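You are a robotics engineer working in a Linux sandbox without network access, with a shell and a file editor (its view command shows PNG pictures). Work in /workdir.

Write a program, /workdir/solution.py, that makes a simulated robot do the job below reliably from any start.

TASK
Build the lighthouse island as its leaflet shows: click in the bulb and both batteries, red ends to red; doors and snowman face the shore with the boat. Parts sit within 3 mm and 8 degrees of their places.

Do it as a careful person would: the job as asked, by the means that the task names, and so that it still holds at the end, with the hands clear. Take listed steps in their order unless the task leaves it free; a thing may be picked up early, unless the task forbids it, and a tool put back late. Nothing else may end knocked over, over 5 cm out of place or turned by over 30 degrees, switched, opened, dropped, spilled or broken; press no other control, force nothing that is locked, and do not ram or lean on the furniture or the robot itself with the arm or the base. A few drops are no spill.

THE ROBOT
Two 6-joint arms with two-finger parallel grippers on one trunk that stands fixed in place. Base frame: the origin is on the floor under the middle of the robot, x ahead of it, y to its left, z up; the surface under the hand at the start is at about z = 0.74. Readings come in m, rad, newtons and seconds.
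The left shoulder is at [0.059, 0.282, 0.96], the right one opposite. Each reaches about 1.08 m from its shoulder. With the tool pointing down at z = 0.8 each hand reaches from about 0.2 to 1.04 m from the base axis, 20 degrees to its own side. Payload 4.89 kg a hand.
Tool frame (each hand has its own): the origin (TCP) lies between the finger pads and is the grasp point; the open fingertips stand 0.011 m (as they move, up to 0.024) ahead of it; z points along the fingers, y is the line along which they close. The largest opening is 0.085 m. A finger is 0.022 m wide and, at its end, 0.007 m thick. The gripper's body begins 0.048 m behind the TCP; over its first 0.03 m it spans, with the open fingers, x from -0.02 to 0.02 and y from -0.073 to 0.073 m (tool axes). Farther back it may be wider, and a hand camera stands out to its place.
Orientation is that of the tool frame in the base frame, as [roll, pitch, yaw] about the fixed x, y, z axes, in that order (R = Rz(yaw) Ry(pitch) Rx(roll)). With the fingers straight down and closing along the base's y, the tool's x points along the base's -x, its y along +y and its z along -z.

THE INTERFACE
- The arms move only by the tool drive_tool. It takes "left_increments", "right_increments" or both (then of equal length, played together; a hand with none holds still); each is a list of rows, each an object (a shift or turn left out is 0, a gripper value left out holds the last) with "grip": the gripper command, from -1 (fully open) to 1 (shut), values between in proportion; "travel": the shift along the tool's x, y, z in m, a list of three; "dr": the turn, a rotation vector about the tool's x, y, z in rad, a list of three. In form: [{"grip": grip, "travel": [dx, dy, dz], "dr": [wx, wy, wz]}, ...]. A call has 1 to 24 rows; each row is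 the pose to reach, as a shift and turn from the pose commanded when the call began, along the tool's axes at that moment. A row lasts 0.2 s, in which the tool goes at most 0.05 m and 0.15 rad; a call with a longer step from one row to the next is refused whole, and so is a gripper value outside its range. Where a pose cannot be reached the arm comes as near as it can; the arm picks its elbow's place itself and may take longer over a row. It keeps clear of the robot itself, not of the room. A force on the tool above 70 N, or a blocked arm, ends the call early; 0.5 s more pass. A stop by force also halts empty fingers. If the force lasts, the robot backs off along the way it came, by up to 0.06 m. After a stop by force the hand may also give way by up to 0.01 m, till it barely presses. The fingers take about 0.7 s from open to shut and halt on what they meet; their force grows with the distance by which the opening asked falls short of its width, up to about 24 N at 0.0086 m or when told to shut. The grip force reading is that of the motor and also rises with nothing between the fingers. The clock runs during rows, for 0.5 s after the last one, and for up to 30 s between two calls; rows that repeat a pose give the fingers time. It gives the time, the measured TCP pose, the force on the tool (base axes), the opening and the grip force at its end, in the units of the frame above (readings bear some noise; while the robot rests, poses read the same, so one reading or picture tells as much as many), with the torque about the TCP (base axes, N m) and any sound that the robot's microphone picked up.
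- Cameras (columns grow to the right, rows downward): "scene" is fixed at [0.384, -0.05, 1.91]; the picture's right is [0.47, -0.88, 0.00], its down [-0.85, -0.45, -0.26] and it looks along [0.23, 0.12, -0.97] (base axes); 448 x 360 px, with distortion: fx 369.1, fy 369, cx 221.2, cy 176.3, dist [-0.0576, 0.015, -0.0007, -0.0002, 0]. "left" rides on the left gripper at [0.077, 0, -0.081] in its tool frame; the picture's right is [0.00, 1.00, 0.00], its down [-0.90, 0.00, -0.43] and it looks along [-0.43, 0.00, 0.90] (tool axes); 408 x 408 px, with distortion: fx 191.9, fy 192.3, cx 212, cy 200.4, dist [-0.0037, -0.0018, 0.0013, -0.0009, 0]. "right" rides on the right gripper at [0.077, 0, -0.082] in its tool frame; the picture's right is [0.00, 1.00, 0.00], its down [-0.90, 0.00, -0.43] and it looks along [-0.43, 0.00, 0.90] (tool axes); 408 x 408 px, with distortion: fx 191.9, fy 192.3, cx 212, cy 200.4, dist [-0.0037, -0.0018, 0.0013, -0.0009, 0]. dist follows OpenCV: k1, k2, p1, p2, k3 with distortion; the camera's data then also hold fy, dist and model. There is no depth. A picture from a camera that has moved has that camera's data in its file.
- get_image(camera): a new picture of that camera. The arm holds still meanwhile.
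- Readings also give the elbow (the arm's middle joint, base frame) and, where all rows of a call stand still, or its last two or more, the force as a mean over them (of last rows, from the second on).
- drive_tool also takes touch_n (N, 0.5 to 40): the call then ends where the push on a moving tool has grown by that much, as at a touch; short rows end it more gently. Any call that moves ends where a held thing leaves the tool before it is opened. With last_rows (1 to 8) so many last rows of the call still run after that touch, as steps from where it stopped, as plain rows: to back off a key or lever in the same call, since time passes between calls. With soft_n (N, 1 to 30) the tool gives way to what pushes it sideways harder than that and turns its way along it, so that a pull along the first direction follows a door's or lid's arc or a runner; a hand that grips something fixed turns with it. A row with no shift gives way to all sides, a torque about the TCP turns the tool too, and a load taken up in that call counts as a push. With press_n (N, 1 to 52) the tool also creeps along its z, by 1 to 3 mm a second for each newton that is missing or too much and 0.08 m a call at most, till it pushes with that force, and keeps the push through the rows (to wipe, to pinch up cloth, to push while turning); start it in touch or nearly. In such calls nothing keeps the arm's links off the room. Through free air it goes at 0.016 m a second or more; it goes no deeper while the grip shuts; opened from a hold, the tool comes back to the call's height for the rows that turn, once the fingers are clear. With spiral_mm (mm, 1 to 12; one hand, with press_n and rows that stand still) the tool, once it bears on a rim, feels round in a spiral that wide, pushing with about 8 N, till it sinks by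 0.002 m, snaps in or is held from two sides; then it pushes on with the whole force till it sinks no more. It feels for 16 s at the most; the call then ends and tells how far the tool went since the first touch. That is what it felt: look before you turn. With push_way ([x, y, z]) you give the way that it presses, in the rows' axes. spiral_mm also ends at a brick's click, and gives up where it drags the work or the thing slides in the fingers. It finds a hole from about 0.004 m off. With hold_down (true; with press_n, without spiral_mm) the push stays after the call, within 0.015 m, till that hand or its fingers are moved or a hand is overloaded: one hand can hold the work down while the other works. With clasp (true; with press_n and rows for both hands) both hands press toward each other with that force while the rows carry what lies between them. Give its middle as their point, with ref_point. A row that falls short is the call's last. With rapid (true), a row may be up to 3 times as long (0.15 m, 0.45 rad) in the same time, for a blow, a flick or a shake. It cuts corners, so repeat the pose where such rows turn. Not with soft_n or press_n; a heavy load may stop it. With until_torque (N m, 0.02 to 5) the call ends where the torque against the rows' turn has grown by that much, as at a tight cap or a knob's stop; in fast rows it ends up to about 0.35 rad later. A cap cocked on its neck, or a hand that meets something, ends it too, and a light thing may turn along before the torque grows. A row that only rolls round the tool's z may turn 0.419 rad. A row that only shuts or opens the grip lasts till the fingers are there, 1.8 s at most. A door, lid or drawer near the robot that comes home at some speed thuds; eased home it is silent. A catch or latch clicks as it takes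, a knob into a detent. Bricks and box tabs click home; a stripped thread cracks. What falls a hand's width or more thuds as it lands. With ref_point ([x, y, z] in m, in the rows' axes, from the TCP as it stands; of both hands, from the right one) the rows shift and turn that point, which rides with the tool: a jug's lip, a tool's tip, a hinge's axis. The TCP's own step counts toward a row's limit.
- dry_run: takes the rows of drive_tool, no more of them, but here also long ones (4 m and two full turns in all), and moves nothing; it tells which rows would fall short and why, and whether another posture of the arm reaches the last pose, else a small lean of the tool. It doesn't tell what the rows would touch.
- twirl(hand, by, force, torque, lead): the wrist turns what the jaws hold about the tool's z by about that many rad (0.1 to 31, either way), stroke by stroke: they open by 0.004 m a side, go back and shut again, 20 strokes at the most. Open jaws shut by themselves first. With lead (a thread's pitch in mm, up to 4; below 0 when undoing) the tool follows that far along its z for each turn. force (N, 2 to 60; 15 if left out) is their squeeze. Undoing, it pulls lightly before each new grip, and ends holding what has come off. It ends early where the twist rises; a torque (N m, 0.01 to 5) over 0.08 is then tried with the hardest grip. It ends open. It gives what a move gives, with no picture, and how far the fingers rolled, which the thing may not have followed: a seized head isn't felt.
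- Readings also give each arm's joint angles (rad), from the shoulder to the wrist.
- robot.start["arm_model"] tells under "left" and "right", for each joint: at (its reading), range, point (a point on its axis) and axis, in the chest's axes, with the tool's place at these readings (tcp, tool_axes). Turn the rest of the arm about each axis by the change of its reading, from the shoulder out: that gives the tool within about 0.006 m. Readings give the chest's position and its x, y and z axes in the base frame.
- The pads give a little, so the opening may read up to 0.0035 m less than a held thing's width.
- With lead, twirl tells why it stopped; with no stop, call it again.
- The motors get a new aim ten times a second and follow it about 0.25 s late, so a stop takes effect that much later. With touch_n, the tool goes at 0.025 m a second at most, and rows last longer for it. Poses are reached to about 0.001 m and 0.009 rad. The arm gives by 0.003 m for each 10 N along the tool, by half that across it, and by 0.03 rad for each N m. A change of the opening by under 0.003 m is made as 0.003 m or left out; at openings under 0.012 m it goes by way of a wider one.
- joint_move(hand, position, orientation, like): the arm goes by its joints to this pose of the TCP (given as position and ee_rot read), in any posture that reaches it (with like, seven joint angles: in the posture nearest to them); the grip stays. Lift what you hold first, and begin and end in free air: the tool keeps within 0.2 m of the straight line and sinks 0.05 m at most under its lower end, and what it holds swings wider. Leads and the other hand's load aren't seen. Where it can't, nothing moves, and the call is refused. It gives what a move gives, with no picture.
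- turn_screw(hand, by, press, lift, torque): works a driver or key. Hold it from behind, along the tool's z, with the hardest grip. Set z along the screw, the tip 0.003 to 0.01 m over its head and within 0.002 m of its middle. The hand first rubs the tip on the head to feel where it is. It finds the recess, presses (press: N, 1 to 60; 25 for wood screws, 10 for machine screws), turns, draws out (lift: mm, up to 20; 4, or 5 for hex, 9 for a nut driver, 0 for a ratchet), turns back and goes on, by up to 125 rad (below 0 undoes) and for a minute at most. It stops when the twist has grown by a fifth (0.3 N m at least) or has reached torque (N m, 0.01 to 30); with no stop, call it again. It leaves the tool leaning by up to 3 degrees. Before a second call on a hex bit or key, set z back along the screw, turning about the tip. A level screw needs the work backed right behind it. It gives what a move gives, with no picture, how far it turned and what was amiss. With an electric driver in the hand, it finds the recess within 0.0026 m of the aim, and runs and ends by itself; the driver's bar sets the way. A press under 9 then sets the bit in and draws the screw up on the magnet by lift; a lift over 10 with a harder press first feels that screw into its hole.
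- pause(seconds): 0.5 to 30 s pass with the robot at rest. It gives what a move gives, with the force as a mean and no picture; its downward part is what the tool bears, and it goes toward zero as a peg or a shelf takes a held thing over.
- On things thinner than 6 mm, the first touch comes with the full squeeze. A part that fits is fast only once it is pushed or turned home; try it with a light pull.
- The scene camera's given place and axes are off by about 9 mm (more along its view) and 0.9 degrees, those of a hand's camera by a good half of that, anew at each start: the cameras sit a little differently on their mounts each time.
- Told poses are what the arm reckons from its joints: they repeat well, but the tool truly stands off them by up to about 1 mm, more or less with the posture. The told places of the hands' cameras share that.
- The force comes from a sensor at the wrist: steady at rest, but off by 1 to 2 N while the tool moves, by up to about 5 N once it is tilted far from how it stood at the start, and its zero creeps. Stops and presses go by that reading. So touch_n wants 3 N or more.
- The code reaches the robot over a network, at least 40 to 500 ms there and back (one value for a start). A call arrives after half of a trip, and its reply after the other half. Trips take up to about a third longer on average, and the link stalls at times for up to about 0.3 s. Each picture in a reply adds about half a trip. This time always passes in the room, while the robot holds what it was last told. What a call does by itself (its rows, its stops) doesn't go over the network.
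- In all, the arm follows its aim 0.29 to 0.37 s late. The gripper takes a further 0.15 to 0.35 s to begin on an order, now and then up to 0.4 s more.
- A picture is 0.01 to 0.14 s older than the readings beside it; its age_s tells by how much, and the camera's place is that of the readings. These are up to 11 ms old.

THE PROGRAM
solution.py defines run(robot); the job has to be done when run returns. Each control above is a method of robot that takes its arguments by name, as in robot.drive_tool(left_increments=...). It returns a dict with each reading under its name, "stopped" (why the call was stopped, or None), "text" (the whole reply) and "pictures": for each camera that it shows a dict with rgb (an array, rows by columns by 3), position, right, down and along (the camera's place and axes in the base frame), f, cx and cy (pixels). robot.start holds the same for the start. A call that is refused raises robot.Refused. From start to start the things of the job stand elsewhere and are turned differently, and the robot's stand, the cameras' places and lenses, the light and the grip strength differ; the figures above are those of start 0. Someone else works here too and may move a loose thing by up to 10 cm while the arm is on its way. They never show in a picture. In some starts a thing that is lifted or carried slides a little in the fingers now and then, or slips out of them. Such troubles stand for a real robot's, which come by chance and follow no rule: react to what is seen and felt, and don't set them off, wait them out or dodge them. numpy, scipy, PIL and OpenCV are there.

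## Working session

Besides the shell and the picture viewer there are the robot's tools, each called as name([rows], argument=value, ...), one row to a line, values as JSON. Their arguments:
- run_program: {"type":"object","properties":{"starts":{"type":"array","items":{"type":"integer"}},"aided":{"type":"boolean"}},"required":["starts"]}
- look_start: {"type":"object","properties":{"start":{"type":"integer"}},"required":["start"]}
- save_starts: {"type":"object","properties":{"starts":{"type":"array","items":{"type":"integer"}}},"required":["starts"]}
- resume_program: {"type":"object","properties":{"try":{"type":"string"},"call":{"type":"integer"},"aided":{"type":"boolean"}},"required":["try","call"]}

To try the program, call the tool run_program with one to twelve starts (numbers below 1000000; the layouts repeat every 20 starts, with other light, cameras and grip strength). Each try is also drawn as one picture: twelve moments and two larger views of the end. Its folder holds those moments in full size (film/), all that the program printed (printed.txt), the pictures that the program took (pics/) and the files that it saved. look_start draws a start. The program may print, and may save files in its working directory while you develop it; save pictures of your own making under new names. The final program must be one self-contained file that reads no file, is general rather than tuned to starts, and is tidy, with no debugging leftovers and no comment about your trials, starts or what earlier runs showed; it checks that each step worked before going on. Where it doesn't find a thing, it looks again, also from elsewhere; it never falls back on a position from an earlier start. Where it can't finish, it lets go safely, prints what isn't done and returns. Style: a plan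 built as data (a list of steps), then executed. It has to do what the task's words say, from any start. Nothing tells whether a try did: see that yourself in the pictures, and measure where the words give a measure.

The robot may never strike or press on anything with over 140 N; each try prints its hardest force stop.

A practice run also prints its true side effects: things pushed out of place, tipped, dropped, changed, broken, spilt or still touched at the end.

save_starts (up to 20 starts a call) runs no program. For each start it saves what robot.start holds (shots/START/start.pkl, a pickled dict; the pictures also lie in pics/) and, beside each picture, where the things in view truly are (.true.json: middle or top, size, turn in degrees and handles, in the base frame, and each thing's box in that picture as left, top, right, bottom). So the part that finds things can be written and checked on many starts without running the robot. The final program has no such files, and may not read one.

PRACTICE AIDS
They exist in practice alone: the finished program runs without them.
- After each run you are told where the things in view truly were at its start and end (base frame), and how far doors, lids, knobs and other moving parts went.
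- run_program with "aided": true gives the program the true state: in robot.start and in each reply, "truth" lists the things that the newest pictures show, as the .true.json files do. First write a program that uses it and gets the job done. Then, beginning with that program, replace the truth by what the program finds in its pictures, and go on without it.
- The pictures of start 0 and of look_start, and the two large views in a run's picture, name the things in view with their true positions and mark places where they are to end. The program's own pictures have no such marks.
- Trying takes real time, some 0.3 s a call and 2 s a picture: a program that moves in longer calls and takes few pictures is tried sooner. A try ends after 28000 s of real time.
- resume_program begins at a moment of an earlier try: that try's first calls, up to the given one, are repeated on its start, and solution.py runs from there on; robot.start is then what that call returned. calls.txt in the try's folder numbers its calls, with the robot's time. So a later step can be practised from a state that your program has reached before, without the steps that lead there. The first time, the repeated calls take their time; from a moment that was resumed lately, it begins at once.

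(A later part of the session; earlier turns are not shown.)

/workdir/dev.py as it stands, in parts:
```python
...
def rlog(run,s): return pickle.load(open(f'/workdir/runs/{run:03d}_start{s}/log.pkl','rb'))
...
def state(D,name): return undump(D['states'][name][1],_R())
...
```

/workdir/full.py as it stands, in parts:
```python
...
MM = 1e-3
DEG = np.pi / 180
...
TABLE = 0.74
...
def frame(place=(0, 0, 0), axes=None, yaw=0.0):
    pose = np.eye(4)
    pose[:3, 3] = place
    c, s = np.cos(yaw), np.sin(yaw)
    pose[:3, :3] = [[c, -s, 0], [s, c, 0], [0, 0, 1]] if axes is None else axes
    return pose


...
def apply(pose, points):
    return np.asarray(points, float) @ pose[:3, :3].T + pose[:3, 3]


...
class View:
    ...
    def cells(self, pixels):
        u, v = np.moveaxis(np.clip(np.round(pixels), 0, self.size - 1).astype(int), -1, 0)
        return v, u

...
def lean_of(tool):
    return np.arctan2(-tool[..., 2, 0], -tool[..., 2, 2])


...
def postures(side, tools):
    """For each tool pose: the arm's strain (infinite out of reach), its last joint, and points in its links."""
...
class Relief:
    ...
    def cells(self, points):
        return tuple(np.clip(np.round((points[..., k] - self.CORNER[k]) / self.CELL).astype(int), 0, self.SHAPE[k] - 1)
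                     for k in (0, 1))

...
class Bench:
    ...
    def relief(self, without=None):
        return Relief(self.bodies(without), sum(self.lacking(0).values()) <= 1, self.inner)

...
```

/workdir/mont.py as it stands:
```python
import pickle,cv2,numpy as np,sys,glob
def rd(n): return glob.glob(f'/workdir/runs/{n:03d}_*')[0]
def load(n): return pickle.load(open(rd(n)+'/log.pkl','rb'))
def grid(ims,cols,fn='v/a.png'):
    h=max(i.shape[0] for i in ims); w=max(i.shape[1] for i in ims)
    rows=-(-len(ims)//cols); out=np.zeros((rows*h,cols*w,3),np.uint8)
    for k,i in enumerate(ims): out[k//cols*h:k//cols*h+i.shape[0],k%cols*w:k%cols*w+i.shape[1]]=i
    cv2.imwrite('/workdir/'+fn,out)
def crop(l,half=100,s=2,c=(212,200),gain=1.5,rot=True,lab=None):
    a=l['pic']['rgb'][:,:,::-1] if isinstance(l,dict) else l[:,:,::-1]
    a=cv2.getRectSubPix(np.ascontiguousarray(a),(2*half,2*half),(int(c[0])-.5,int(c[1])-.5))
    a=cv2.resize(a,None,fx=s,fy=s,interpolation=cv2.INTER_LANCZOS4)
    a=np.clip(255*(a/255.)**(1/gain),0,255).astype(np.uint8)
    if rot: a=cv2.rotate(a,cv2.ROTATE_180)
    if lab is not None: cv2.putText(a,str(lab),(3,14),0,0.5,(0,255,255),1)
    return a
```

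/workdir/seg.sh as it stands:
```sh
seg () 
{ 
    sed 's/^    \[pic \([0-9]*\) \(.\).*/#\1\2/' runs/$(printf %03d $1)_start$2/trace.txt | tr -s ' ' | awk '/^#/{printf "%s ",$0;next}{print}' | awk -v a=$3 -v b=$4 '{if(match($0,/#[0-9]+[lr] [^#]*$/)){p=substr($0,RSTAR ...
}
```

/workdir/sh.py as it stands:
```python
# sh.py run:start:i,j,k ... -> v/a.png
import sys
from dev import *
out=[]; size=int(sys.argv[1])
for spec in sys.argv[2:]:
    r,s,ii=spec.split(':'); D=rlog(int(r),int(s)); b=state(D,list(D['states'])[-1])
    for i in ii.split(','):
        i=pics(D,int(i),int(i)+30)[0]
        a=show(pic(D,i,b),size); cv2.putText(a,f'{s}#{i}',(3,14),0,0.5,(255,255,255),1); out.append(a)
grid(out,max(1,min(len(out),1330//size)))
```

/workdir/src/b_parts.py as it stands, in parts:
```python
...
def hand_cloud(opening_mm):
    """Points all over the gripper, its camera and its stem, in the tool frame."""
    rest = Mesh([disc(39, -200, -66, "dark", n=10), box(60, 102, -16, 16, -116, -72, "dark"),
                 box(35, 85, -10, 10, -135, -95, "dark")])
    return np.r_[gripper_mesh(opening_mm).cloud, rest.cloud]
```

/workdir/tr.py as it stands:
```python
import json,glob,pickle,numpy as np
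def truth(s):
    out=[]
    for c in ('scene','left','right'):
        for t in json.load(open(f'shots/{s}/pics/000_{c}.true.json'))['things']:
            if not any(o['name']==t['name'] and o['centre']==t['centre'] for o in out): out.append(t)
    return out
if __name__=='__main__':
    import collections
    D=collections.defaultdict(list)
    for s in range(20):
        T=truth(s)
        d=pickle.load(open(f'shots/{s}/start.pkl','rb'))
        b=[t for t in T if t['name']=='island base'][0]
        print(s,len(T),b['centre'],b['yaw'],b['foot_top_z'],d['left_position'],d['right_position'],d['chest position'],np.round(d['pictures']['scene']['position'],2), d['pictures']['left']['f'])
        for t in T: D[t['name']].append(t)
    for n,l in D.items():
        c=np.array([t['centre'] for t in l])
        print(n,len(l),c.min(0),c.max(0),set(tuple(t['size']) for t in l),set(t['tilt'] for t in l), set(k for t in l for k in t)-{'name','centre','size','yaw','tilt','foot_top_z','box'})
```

View /workdir/v/a.png

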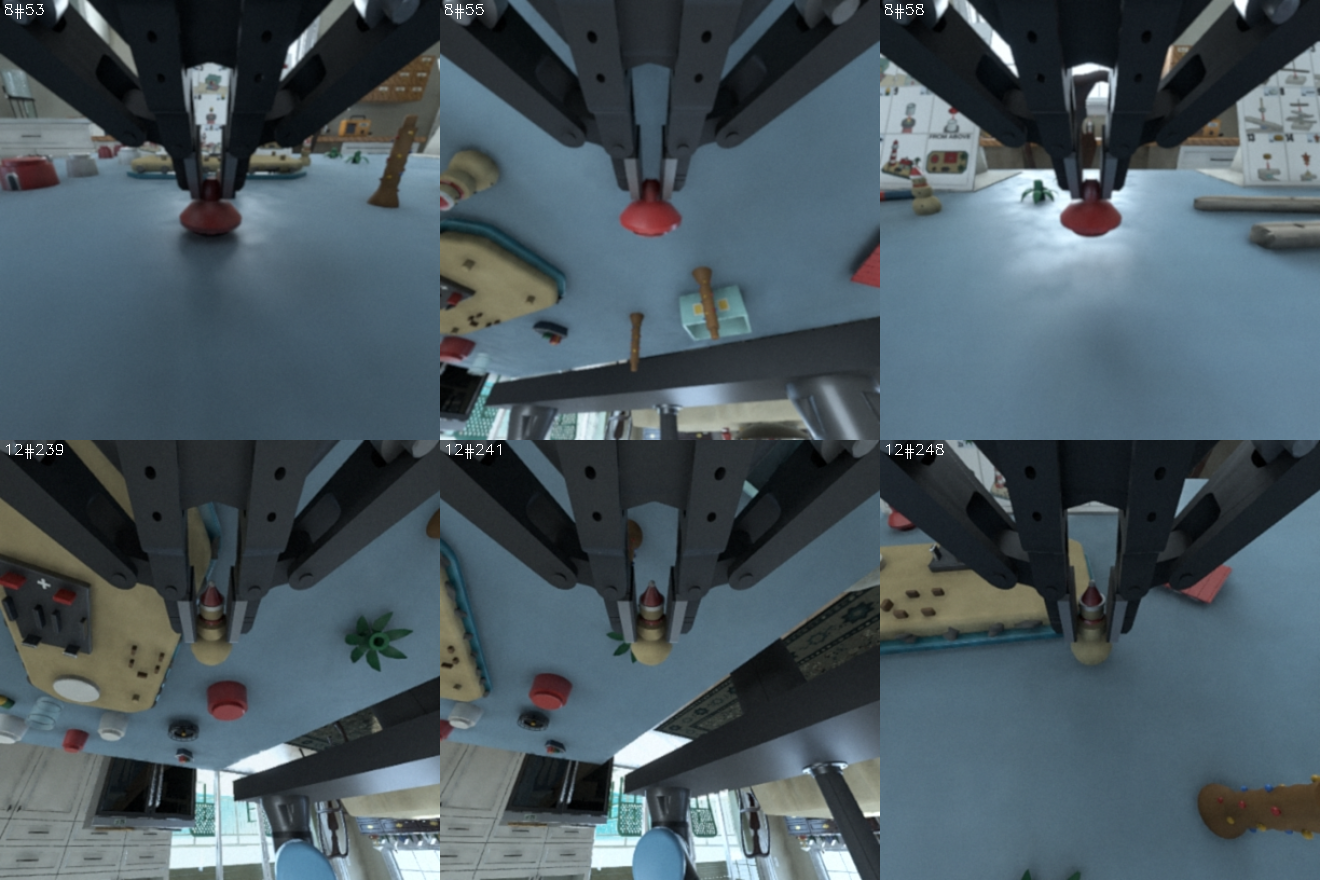

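```bash
cd /workdir && cat > t41.py <<'E'
import sys
from dev import *
out=[]
for s,i,st in ((8,56,'dome'),(12,244,'snowman')):
    D=rlog(20,s); names=[k for k,v in D['states'].items() if v[0]<=i]; k=max(names,key=lambda k:D['states'][k][0]); b=state(D,k); print(k,D['states'][k][0])
    r=D['log'][i][2]; T=frame(r['right_position'],Rotation.from_euler('xyz',r['right_ee_rot']).as_matrix())
    print(r['text'][:900])
    L=postures(-1,T[None])[2][0]; print(L)
    C=apply(T,hand_cloud(15)); print('lowest',C[C[:,2].argmin()], hand_cloud(15)[C[:,2].argmin()])
    rel=b.bench.relief(); im=np.clip((rel.maps[0]-0.72)/0.1,0,1); im=cv2.cvtColor((im*255).astype(np.uint8),cv2.COLOR_GRAY2BGR)
    for p in C[::3]: im[rel.cells(p)]=(0,0,255)
    for p in L: cv2.circle(im,tuple(int(x) for x in rel.cells(p))[::-1],22,(0,255,0),1)
    out.append(cv2.resize(im[50:500,130:580][::-1,::-1],(660,660)))
    for t in b.bench.loose: print(t.kind.name,t.spot[:2,3],round(t.score,2),end='; ')
grid(out,2)
E
python t41.py; ls runs/020_start8 runs/020_start8/film
```

```text
dome 48
clock: 110.7
left_position: [0.3591, 0.5207, 1.03]
left_ee_rot: [3.14, 0.002, 3.14]
left_ft_force: [-1.1, -0.2, 0.6]
left_ft_torque: [0.05, -0.14, -0.01]
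left_width: 0.0852
left_finger_force: 0.0
left_joint angles: [-0.759, -0.492, 0.0, 2.224, 1.733, 1.573, -0.761]
left_elbow: [-0.081, 0.276, 1.3339]
right_position: [0.598, -0.3351, 0.769]
right_ee_rot: [3.131, -1.166, 2.628]
right_ft_force: [-3.8, 3.6, -2.2]
right_ft_torque: [0.09, 0.06, 0.19]
right_width: 0.012
right_finger_force: 28.3
right_joint angles: [-0.22, 1.014, 0.0, 1.182, 1.047, 1.293, 0.117]
right_elbow: [0.414, -0.4922, 1.1839]
right joints allow a turn about the tool's z of: [2.793, -3.142]
chest position: [-0.0004, 0.0003, 0.9599]
chest axes: [[1.0, 0.0001, 0.0005], [-0.0001, 1.0, -0.0004], [-0.0005, 0.0004, 1.0]]
stops so far: 1, the hardest at 70 N
stopped in row 7 (right hand): the force on the tool passed its limit at
[[ 0.759 -0.428  0.849]
 [ 0.79  -0.447  0.864]
 [ 0.806 -0.456  0.872]
 [ 0.751 -0.438  0.956]
 [ 0.736 -0.503  0.956]
 [ 0.721 -0.568  0.956]
 [ 0.666 -0.556  0.997]
 [ 0.611 -0.544  1.038]]
lowest [ 0.574 -0.34   0.749] [-0.011 -0.016  0.025]
roof [ 0.389 -0.516] 0.84; pane [0.382 0.232] 0.77; wide ring [0.69  0.151] 0.74; narrowest ring [0.813 0.265] 0.74; dome [ 0.331 -0.032] 0.72; widest ring [0.461 0.191] 0.71; medium ring [0.888 0.251] 0.68; bulb [0.642 0.233] 0.67; cottage [ 0.377 -0.309] 0.65; palm crown [ 0.823 -0.374] 0.63; palm crown [ 0.704 -0.363] 0.63; battery [0.702 0.032] 0.62; palm trunk [ 0.389 -0.19 ] 0.57; gallery [0.63  0.317] 0.56; battery [ 0.711 -0.148] 0.56; snowman [ 0.664 -0.227] 0.55; palm trunk [ 0.451 -0.321] 0.54; narrow ring [0.538 0.172] 0.54; boat [ 0.43  -0.042] 0.39; snowman 231
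clock: 501.8
left_position: [0.3592, 0.5197, 1.0289]
left_ee_rot: [-3.136, 0.0, -3.142]
left_ft_force: [-0.1, -0.1, 0.4]
left_ft_torque: [0.02, 0.02, 0.01]
left_width: 0.0848
left_finger_force: 0.1
left_joint angles: [-0.763, -0.492, 0.0, 2.225, 1.73, 1.567, -0.763]
left_elbow: [-0.08, 0.2761, 1.3348]
right_position: [0.5599, -0.1285, 0.7678]
right_ee_rot: [-3.129, -1.286, 2.074]
right_ft_force: [-1.6, 2.0, -1.5]
right_ft_torque: [0.04, 0.13, -0.15]
right_width: 0.0188
right_finger_force: 28.0
right_joint angles: [-0.073, 0.862, 0.0, 1.63, 1.408, 0.646, 0.403]
right_elbow: [0.382, -0.4371, 1.237]
right joints allow a turn about the tool's z of: [2.618, -3.316]
chest position: [0.0001, -0.0001, 0.9601]
chest axes: [[1.0, 0.0001, -0.0001], [-0.0001, 1.0, 0.0], [0.0001, 0.0, 1.0]]
stops so far: 1, the hardest at 70 N
stopped in row 2 (right hand): the force on the tool passed its limit at 7
[[ 0.656 -0.297  0.825]
 [ 0.675 -0.33   0.836]
 [ 0.684 -0.347  0.841]
 [ 0.628 -0.327  0.924]
 [ 0.623 -0.394  0.924]
 [ 0.618 -0.461  0.924]
 [ 0.576 -0.458  0.98 ]
 [ 0.534 -0.455  1.036]]
lowest [ 0.597 -0.193  0.748] [-0.04   0.    -0.066]
roof [ 0.71 -0.21] 0.85; dome [0.84  0.159] 0.77; pane [0.723 0.219] 0.75; palm crown [ 0.455 -0.1  ] 0.44; cottage [ 0.461 -0.286] 0.73; narrow ring [0.629 0.226] 0.7; widest ring [0.51  0.067] 0.68; palm trunk [ 0.563 -0.308] 0.68; wide ring [0.781 0.327] 0.67; palm trunk [ 0.5  -0.18] 0.67; palm crown [ 0.633 -0.403] 0.67; battery [0.849 0.035] 0.66; narrowest ring [0.679 0.33 ] 0.62; medium ring [0.929 0.389] 0.62; battery [ 0.828 -0.045] 0.62; bulb [0.78  0.235] 0.6; snowman [ 0.656 -0.3  ] 0.56; gallery [0.517 0.19 ] 0.55; boat [0.45  0.326] 0.48; runs/020_start8:
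calls.txt
film
film.png
log.pkl
pics
printed.txt
solution.py
trace.txt

runs/020_start8/film:
00_0s.png
01_29s.png
02_76s.png
03_108s.png
04_163s.png
05_207s.png
06_295s.png
07_366s.png
08_514s.png
09_637s.png
10_832s.png
11_907s.png
```

View /workdir/v/a.png

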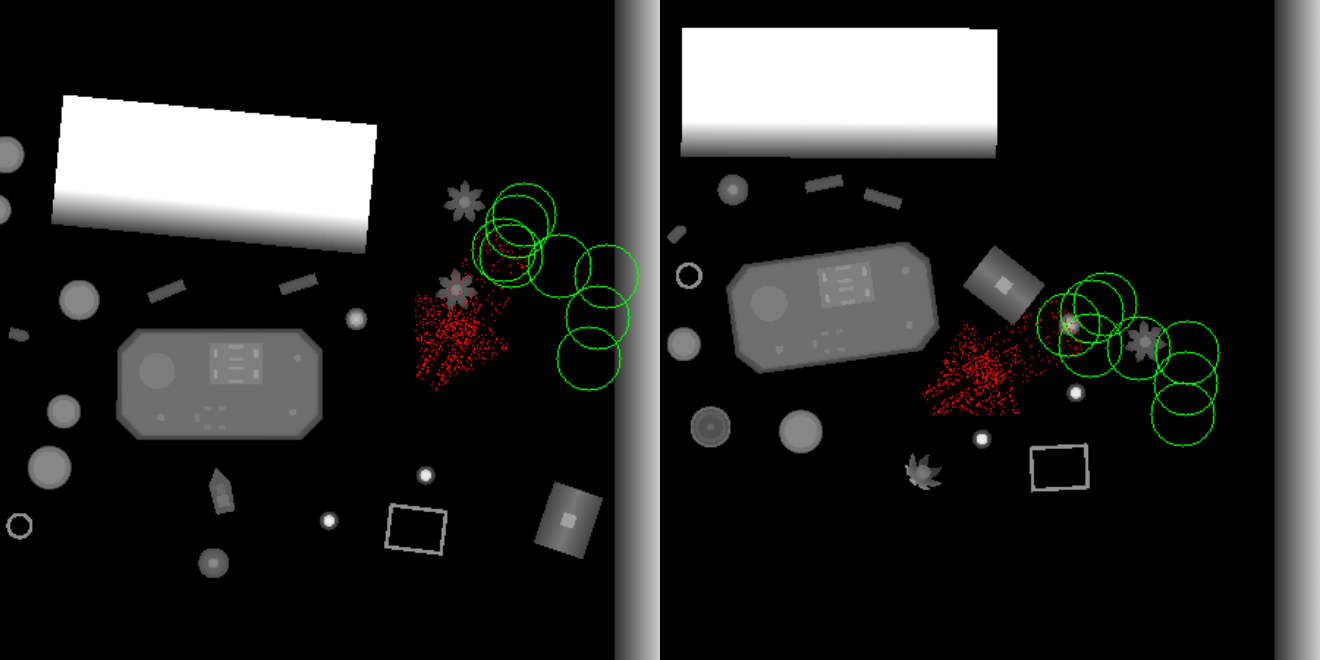

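```bash
cd /workdir && cat > t42.py <<'E'
import sys
from dev import *
rows=[]
for f in sorted(glob.glob('runs/019_start*/log.pkl')+glob.glob('runs/020_start*/log.pkl')):
    D=pickle.load(open(f,'rb'))
    for i,(n,kw,r) in enumerate(D['log']):
        if n!='drive_tool' or 'refused' in r: continue
        h='right' if 'right_increments' in kw else 'left'
        T=frame(r[h+'_position'],Rotation.from_euler('xyz',r[h+'_ee_rot']).as_matrix()); l=lean_of(T)
        if abs(l)>50*DEG:
            rr=[(T[2,3]-TABLE+d*np.cos(l))/abs(np.sin(l))/MM for d in (0.05,0.066,0.1,0.15)]
            rows.append((rr[1],f.split('/')[1],i,round(l/DEG),np.round(rr,1),r[h+'_ft_force'],(r['stopped'] or '')[:50]))
for x in sorted(rows,key=lambda x:x[0])[:25]: print(*x[1:])
E
python t42.py; python - <<'E'
import cv2,numpy as np
a=cv2.imread('/workdir/runs/020_start8/film/03_108s.png'); b=cv2.imread('/workdir/runs/020_start12/film/'+sorted(__import__('os').listdir('/workdir/runs/020_start12/film'))[7]); print(a.shape)
cv2.imwrite('/workdir/v/a.png',np.hstack([a,b]))
E
```

```text
020_start7 234 -69 [39.9 46.  59.1 78.3] [-2.4, -2.4, 0.6] stopped in row 6 (right hand): the force on the to
020_start7 236 -69 [39.9 46.  59.1 78.3] [-2.4, -2.4, -0.6] 
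019_start0 218 -69 [40.  46.2 59.5 79. ] [4.9, -7.4, 4.9] stopped in row 4 (left hand): the force on the too
019_start0 220 -69 [40.  46.2 59.5 79. ] [4.7, -5.1, 0.3] 
019_start2 278 -69 [40.2 46.3 59.4 78.6] [-1.2, 1.8, 7.4] stopped in row 4 (left hand): the force on the too
019_start2 280 -69 [40.2 46.3 59.4 78.6] [-0.5, 1.5, 0.3] 
020_start12 325 -69 [40.7 46.8 60.  79.3] [0.3, -3.9, 2.0] stopped in row 5 (left hand): the force on the too
020_start12 327 -69 [40.7 46.8 60.  79.3] [0.1, -3.9, 0.7] 
019_start2 186 -75 [43.4 47.6 56.6 69.7] [-0.6, 1.7, -0.9] 
019_start2 185 -75 [43.4 47.6 56.6 69.7] [-0.7, 1.7, -1.0] 
019_start0 57 -75 [43.3 47.7 57.1 70.9] [-1.2, -0.1, 8.6] 
019_start1 55 -75 [43.4 47.8 57.1 70.7] [-1.3, -1.7, 2.2] 
019_start1 56 -75 [43.4 47.8 57.1 70.7] [-1.4, -1.9, 2.2] 
019_start0 55 -75 [43.5 47.8 57.1 70.6] [-2.8, 2.8, 7.3] 
019_start0 56 -75 [43.6 48.  57.2 70.7] [1.4, -2.2, 12.4] 
019_start2 277 -69 [41.9 48.  61.  80.1] [-0.7, 1.4, 0.1] 
020_start11 149 -74 [43.5 48.  57.6 71.6] [-3.8, -1.7, 8.2] 
020_start9 316 -74 [43.6 48.1 57.7 71.9] [3.6, -0.1, 1.9] 
020_start9 315 -74 [43.5 48.1 58.  72.5] [3.2, -1.4, -4.1] 
020_start12 244 -74 [43.6 48.3 58.2 72.9] [-1.6, 2.0, -1.5] stopped in row 2 (right hand): the force on the to
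020_start11 148 -74 [43.9 48.3 57.9 71.9] [-2.4, -1.0, 3.5] 
019_start5 121 -75 [44.2 48.6 57.9 71.7] [0.9, 0.4, 3.8] 
019_start5 122 -75 [44.2 48.6 57.9 71.7] [0.8, 0.3, 3.8] 
020_start9 92 -75 [44.4 48.6 57.7 71.1] [-5.4, -0.8, 1.5] 
020_start9 93 -75 [44.4 48.6 57.7 71.1] [-5.4, -0.5, 0.5] 
(400, 640, 3)
```

View /workdir/v/a.png

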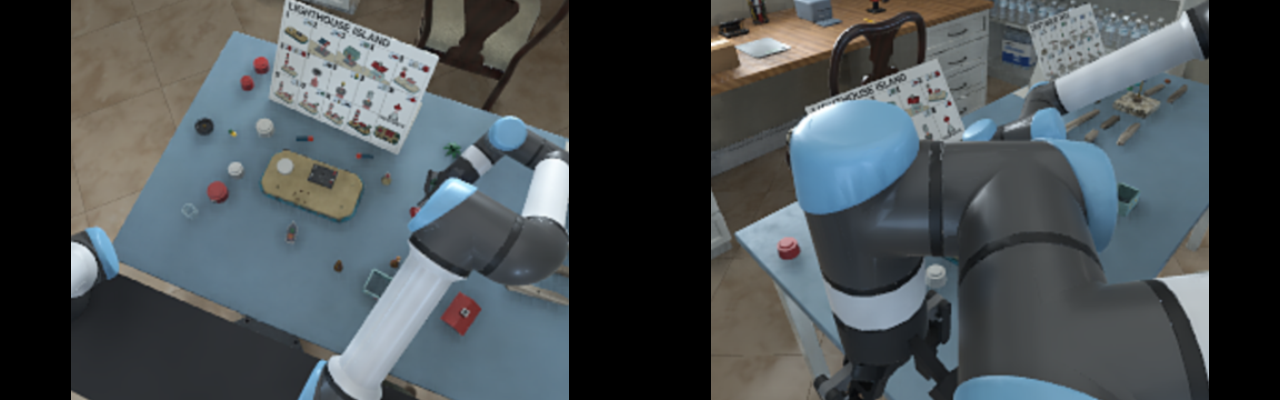

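```bash
cd /workdir && cat > t43.py <<'E'
import sys
from dev import *
for run,s,ref,ii in ((20,12,240,(242,243,244)),(19,0,53,(55,56,57)),(20,11,146,(148,149)),(19,5,119,(121,122)),(20,7,233,(234,)),(19,0,217,(218,)),(19,2,277,(278,))):
    D=rlog(run,s)
    while D['log'][ref][0]!='drive_tool': ref-=1
    h='right' if 'right_increments' in D['log'][ref][1] else 'left'; r0=D['log'][ref][2]
    for i in ii:
        r=D['log'][i][2]; R=Rotation.from_euler('xyz',r[h+'_ee_rot']).as_matrix()
        F=np.subtract(r[h+'_ft_force'],r0[h+'_ft_force']); M=np.subtract(r[h+'_ft_torque'],r0[h+'_ft_torque'])
        Ft,Mt=F@R,M@R
        print(run,s,i,np.round(lean_of(frame(axes=R))/DEG),np.round(np.array(r0[h+'_ee_rot'])/DEG),'F',F,'tool F',Ft,'M',Mt,'arm',np.cross(Ft,Mt)/(Ft@Ft)/MM)
E
python t43.py; grep -h "put down" runs/019_*/trace.txt runs/020_*/trace.txt | tr -s ' ' | sed 's/\[[^]]*\]//' | sort | awk '{k=$3" "$4; if($4!="ring"&&$3!="palm")k=$3; a[k]=a[k]" "(($4=="ring"||$3=="palm")?$5"/"int($6):$4"/"int($5))} END{for(k in a)print k":"a[k]}'
```

```text
20 12 242 -74.0 [180. -75. 120.] F [-0.4  0.3  3.2] tool F [ 3.205 -0.192 -0.423] M [-0.051 -0.261  0.002] arm [-10.546   1.479 -80.555]
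20 12 243 -74.0 [180. -75. 120.] F [-1.5  1.   5.7] tool F [ 5.928 -0.775 -0.04 ] M [-0.097 -0.523 -0.019] arm [ -0.175   3.215 -88.802]
20 12 244 -74.0 [180. -75. 120.] F [-0.8  2.8 -2.4] tool F [-1.506  0.692  3.39 ] M [0.055 0.166 0.078] arm [-35.684  21.224 -20.182]
19 0 55 -75.0 [ 180.   10. -180.] F [-2.6  3.1  6.7] tool F [ 7.509 -0.703  2.092] M [-0.211 -0.887  0.06 ] arm [  29.589  -14.625 -111.145]
19 0 56 -75.0 [ 180.   10. -180.] F [ 1.6 -1.9 11.8] tool F [10.753  0.467 -5.437] M [ 0.    -1.419  0.024] arm [ -52.98    -1.762 -104.926]
19 0 57 -75.0 [ 180.   10. -180.] F [-1.   0.2  8. ] tool F [ 7.892 -0.763 -1.473] M [-0.22  -0.965  0.031] arm [ -22.226    1.23  -119.705]
20 11 148 -74.0 [ 180.  -75. -120.] F [ 0.  -0.1  1.4] tool F [ 1.371 -0.052 -0.295] M [-0.016 -0.079 -0.019] arm [-11.365  15.741 -55.574]
20 11 149 -74.0 [ 180.  -75. -120.] F [-1.4 -0.8  6.1] tool F [ 6.249  0.819 -0.305] M [ 0.063 -0.548  0.072] arm [ -2.719 -11.727 -87.253]
19 5 121 -75.0 [-180.   10.  180.] F [1.1 1.1 3.7] tool F [ 3.169  0.401 -2.431] M [-0.012 -0.347 -0.041] arm [-53.438   9.77  -68.045]
19 5 122 -75.0 [-180.   10.  180.] F [1.  1.  3.7] tool F [ 3.205  0.365 -2.299] M [-0.008 -0.351 -0.028] arm [-52.091   6.809 -71.532]
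20 7 234 -69.0 [179. -69. -89.] F [0.  0.  1.2] tool F [ 1.12   0.009 -0.43 ] M [ 0.018  0.07  -0.007] arm [20.917 -0.2   54.454]
19 0 218 -69.0 [-179.  -69. -120.] F [ 0.5 -2.2  4.4] tool F [ 4.698 -1.543 -0.048] M [-0.177 -0.371 -0.011] arm [ -0.05    2.415 -82.569]
19 2 278 -69.0 [ 179.  -69. -119.] F [-0.5  0.4  7.3] tool F [ 6.776  0.693 -2.702] M [ 0.079 -0.772  0.131] arm [-37.132 -20.549 -98.387]
wide ring: -0.39/-42 -0.46/-42 -0.46/-42 -0.49/-41 -0.64/-42 -0.66/-41 -0.73/-42 -0.75/-41 -0.81/-42 -0.9/29 -0.91/-42 -2.04/43 -2.37/-65 -2.54/-54 -3.33/33 -3.46/43 -3.78/42 -3.82/43 -3.85/43 -4.01/42 -4.04/42 -4.1/43 -4.15/33 -4.32/42 -4.48/42 -7.49/-42
snowman: -0.97/9 -3.3/40 -3.51/48 -3.55/48 -3.64/39 -3.99/40
palm crown: -3.52/36
narrow ring: -0.01/-52 -0.3/-52 -0.57/0 -0.59/-51 -0.82/-52 -0.94/-51 -3.8/43 -3.9/43 -3.91/34 -3.99/43 -4.3/34 -4.56/34 0.09/-52 0.43/-51
medium ring: -0.46/-51 -0.68/-52 -0.74/-51 -0.79/-52 -0.88/-51 -0.88/-52 -2.79/-65 -2.82/-44 -3.08/-65 -3.3/42 -3.81/34 -4.07/42 -4.1/34 -4.47/42
narrowest ring: -2.05/-62 -3.6/42 -4.05/43 -4.26/42 -4.44/42 -4.58/41 -7.22/-60
boat: -0.72/41 -1.13/42 -1.35/42 -2.14/29 -2.7/30
dome: -0.54/40 -0.99/39 -1./41 -1.07/0 -2.3/-68 -2.96/-68 -3.07/-68 -3.32/-68
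widest ring: -0.46/-51 -0.72/-41 -0.75/-51 -3.4/43 -3.52/43 -3.89/34 -4.03/43 -4.46/42 -4.55/43 -4.79/42 0.81/-52 0.97/-52
pane: -0.53/-42 -0.94/-42 -3.06/48 -3.47/38 -3.66/37 -3.69/37
palm trunk: -2.63/34 -2.85/42 -2.96/43 -2.98/42 -3.68/42 -3.74/42 -4.03/42 -4.07/43
```

```bash
cd /workdir && . ./seg.sh; seg 20 7 254 290 | grep -v "^lag\|^load\|^held\|^gripped"; seg 20 8 322 360 | grep -v "^lag\|^load\|^held\|^gripped"; grep -h "^bare" runs/020_*/trace.txt | awk '{print $3}' | sort -n | tr '\n' ' '; python sh.py 440 20:7:260,262,276 20:8:328,330,345
```

```text
#254l thing 1 [0.42 0.21 0.74] 0.62
route left 6.3 58.54 -52. 0. 14.
#256l refind narrow ring 0.7 [ 0.29 -0.52] 0.28
#259l held [-0.26 0.3 0.62] 0.85
#261l bare 289 0.83
#263l bare 126 0.98
put down narrow ring [0.43 0.27] 0.09 -52.31 [ 0.3 -2.4 4.4]
#266l #270l thing 1 [0.43 0.27 0.74] 0.6
route left 6.05 -2.48 -52. 0. 14.
#272l refind narrow ring 0.72 [-0.24 -0.6 ] -0.2
#275l held [0.28 0.21 0.11] 0.83
#277l bare 289 0.82
#279l bare 132 0.98
put down narrow ring [0.43 0.27] -0.82 -52.02 [-0.3 -2. 3.4]
#283l #287l thing 1 [0.43 0.27 0.74] 0.59
route left 6.04 0.02 -52. 0. 14.
#289l refind narrow ring 0.71 [-0.17 -0.74] 0.18
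#322l thing 1 [0.52 0.31 0.74] 0.61
route left 6.62 -73.59 -52. 0. 14.
#324l refind medium ring 0.55 [0.35 0.44] -0.09
others [(0, 0.24), (2, 0.14)]
#327l held [0.5 0.18 0.28] 0.67
#329l bare 289 0.61
#331l bare 152 0.96
put down medium ring [0.53 0.26] -0.46 -51.68 [2.4 0.3 1.7]
#335l #339l thing 1 [0.53 0.26 0.74] 0.41
route left 6.1 29.09 -52. 0. 14.
#341l refind medium ring 0.53 [-0.62 1.77] 0.93
others [(0, 0.26), (2, 0.15)]
#344l held [ 0.24 -0.18 -1. ] 0.71
#346l bare 289 0.61
#348l bare 155 0.96
put down medium ring [0.53 0.26] -0.88 -51.91 [2.2 0.7 2.2]
#352l #356l thing 1 [0.53 0.26 0.74] 0.43
route left 6.09 28.82 -52. 0. 14.
#358l refind medium ring 0.52 [-0.88 1.89] 0.68
others [(0, 0.25), (2, 0.15)]
0.46 0.48 0.57 0.6 0.61 0.61 0.62 0.62 0.63 0.71 0.82 0.83 0.83 0.84 0.84 0.85 0.94 0.95 0.95 0.95 0.96 0.96 0.96 0.96 0.97 0.97 0.97 0.97 0.98 0.98 0.98 0.98 0.98 0.99 0.99 0.99 0.99 0.99 1. 1. 1. 1. 1. 1. 1. 1. 1. 1. 1. 1. 1. 1. 1. 1. 1. 1. 1. 1. 1. 1. 1. 1. 1. 1. 1. 1. 1. 1. 1. 1. 1. 1. 1. 1. 1. 
```

View /workdir/v/a.png

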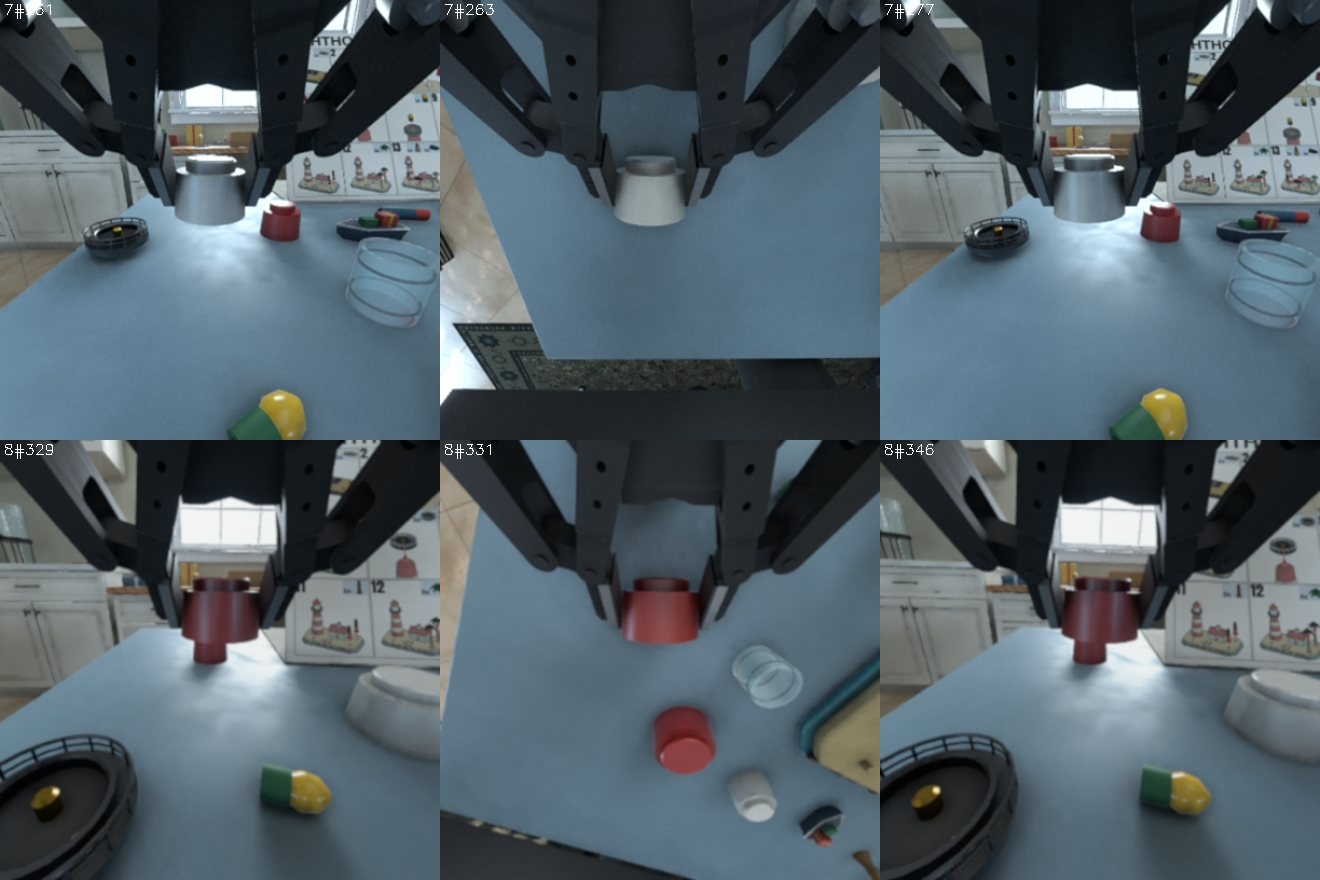

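```bash
cd /workdir && python sh.py 330 20:10:207,209,215,217 20:12:63,66,72,74 20:9:287,289,291,293; cat t21.py; . ./seg.sh; seg 20 11 147 220 | grep -v "^lag\|^load\|^held"
```

```text
from dev import *
from tr import truth
import time,sys
class RB:
    def __init__(s,n): s.start=pickle.load(open(f'shots/{n}/start.pkl','rb'))
for s in range(20):
    b=Builder(RB(s)); T=truth(s); B=b.bench
    for t in T:
        sp=frame((*t['centre'][:2],TABLE),yaw=t['yaw']*DEG)
        if t['name']=='island base': B.island=sp
        elif t['name'] in NAMES: k=NAMES[t['name']]; B.loose.append(Thing(k,k.rests[0],sp,1,True))
    rng=np.random.default_rng(s)
    for k in (BATTERY,BATTERY,BULB,SNOWMAN):
        sp=B.free_spots(np.array([.8,0,TABLE]))[rng.integers(4)]; B.loose.append(Thing(k,k.rests[0],sp@frame(yaw=rng.uniform(0,6.28)),1,True))
    out=[]; t0=time.time()
    for st in PLAN:
        th=B.best(st.kind)
        if th is not None:
            R=list(routes(b.hands,th,th.rest.finals,[shifted(B.island@st.seat,st.proud*UP)@frame(yaw=t) for t in st.turns],B.relief(th)))
            if not R: out.append('NO:'+st.name)
            elif st.kind in(BULB,BOAT,SNOWMAN):
                r=min(R,key=lambda r:r.cost); g=r.goal@inverse(th.rest.pose)@r.grasp
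                out.append('%s %s %.1f y%.0f l%.0f'%(st.name,r.hand.name[0],r.cost,yaw_of(g)/DEG,lean_of(g)/DEG))
            B.forget(th)
        B.built[st]=st.seat
    print(s,'%.0f %.1fs'%(yaw_of(B.island)/DEG,time.time()-t0),' | '.join(out))
#145r #147r TUMBLE back palm crown 105 0.01 [ 0.44 -0.39]
#152r RESULT upright back palm crown 0 [ 0.92 -0.34] 0.64
#154r refind palm crown 0.62 [ 5.53 -2.91] -0.21
gripped palm crown 14.1 [ 0.32 -0.82 -0.9 ] [-0.2 0.5 -0.4]
#157r held [ 0.28 0.17 -0.1 ] 0.72
#159r TUMBLE back palm crown 110 0.01 [ 0.51 -0.31]
#164r thing 1 [ 0.51 -0.31 0.74] 0.5
route left 9.61 -157.85 40. 25. 14.
#167l refind palm crown 0.25 [ 2.5 -1.2] 4.13
others [(0, 0.11)]
TROUBLE the palm crown is not as it was seen
#170r RESULT upright back palm crown 1 [ 0.51 -0.3 ] 0.48
== back palm trunk 170
#172r refind palm trunk 0.66 [-1.85 3.36] 0.
gripped palm trunk 12.8 [-0.31 -0.14 0.13] [-0.1 0.6 -0.2]
#175r held [ 0.39 -0.14 0. ] 0.84
#177r #179r TUMBLE back palm trunk 80 0.01 [ 0.5 -0.18]
#184r thing 1 [ 0.53 -0.2 0.74] 0.51
route right 6.03 -31.44 -52. 0. 14.
#186r refind palm trunk 0.56 [ 1.55 -0.23] 0.16
others [(0, 0.17), (0, 0.18), (0, 0.14)]
gripped palm trunk 12.8 [ 0.15 0.24 -0.35] [ 0.4 -1.1 0.7]
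#189r held [ 0.18 0.01 -0.59] 0.76
#191r bare 289 1.
put down palm trunk [ 0.65 -0.2 ] -2.98 42.98 [0.1 0.6 0.2]
#195r #199r RESULT upright back palm trunk 1 [ 0.82 -0.48] 0.66
== medium ring 199
#202l refind medium ring 0.59 [0.87 0.12] 0.
others [(2, 0.22)]
gripped medium ring 46.7 [-0.61 1.13 -0.35] [ 1.5 -0.5 0.2]
#205l held [-0.34 -0.2 0. ] 0.58
TROUBLE! the medium ring slipped out of the fingers
```

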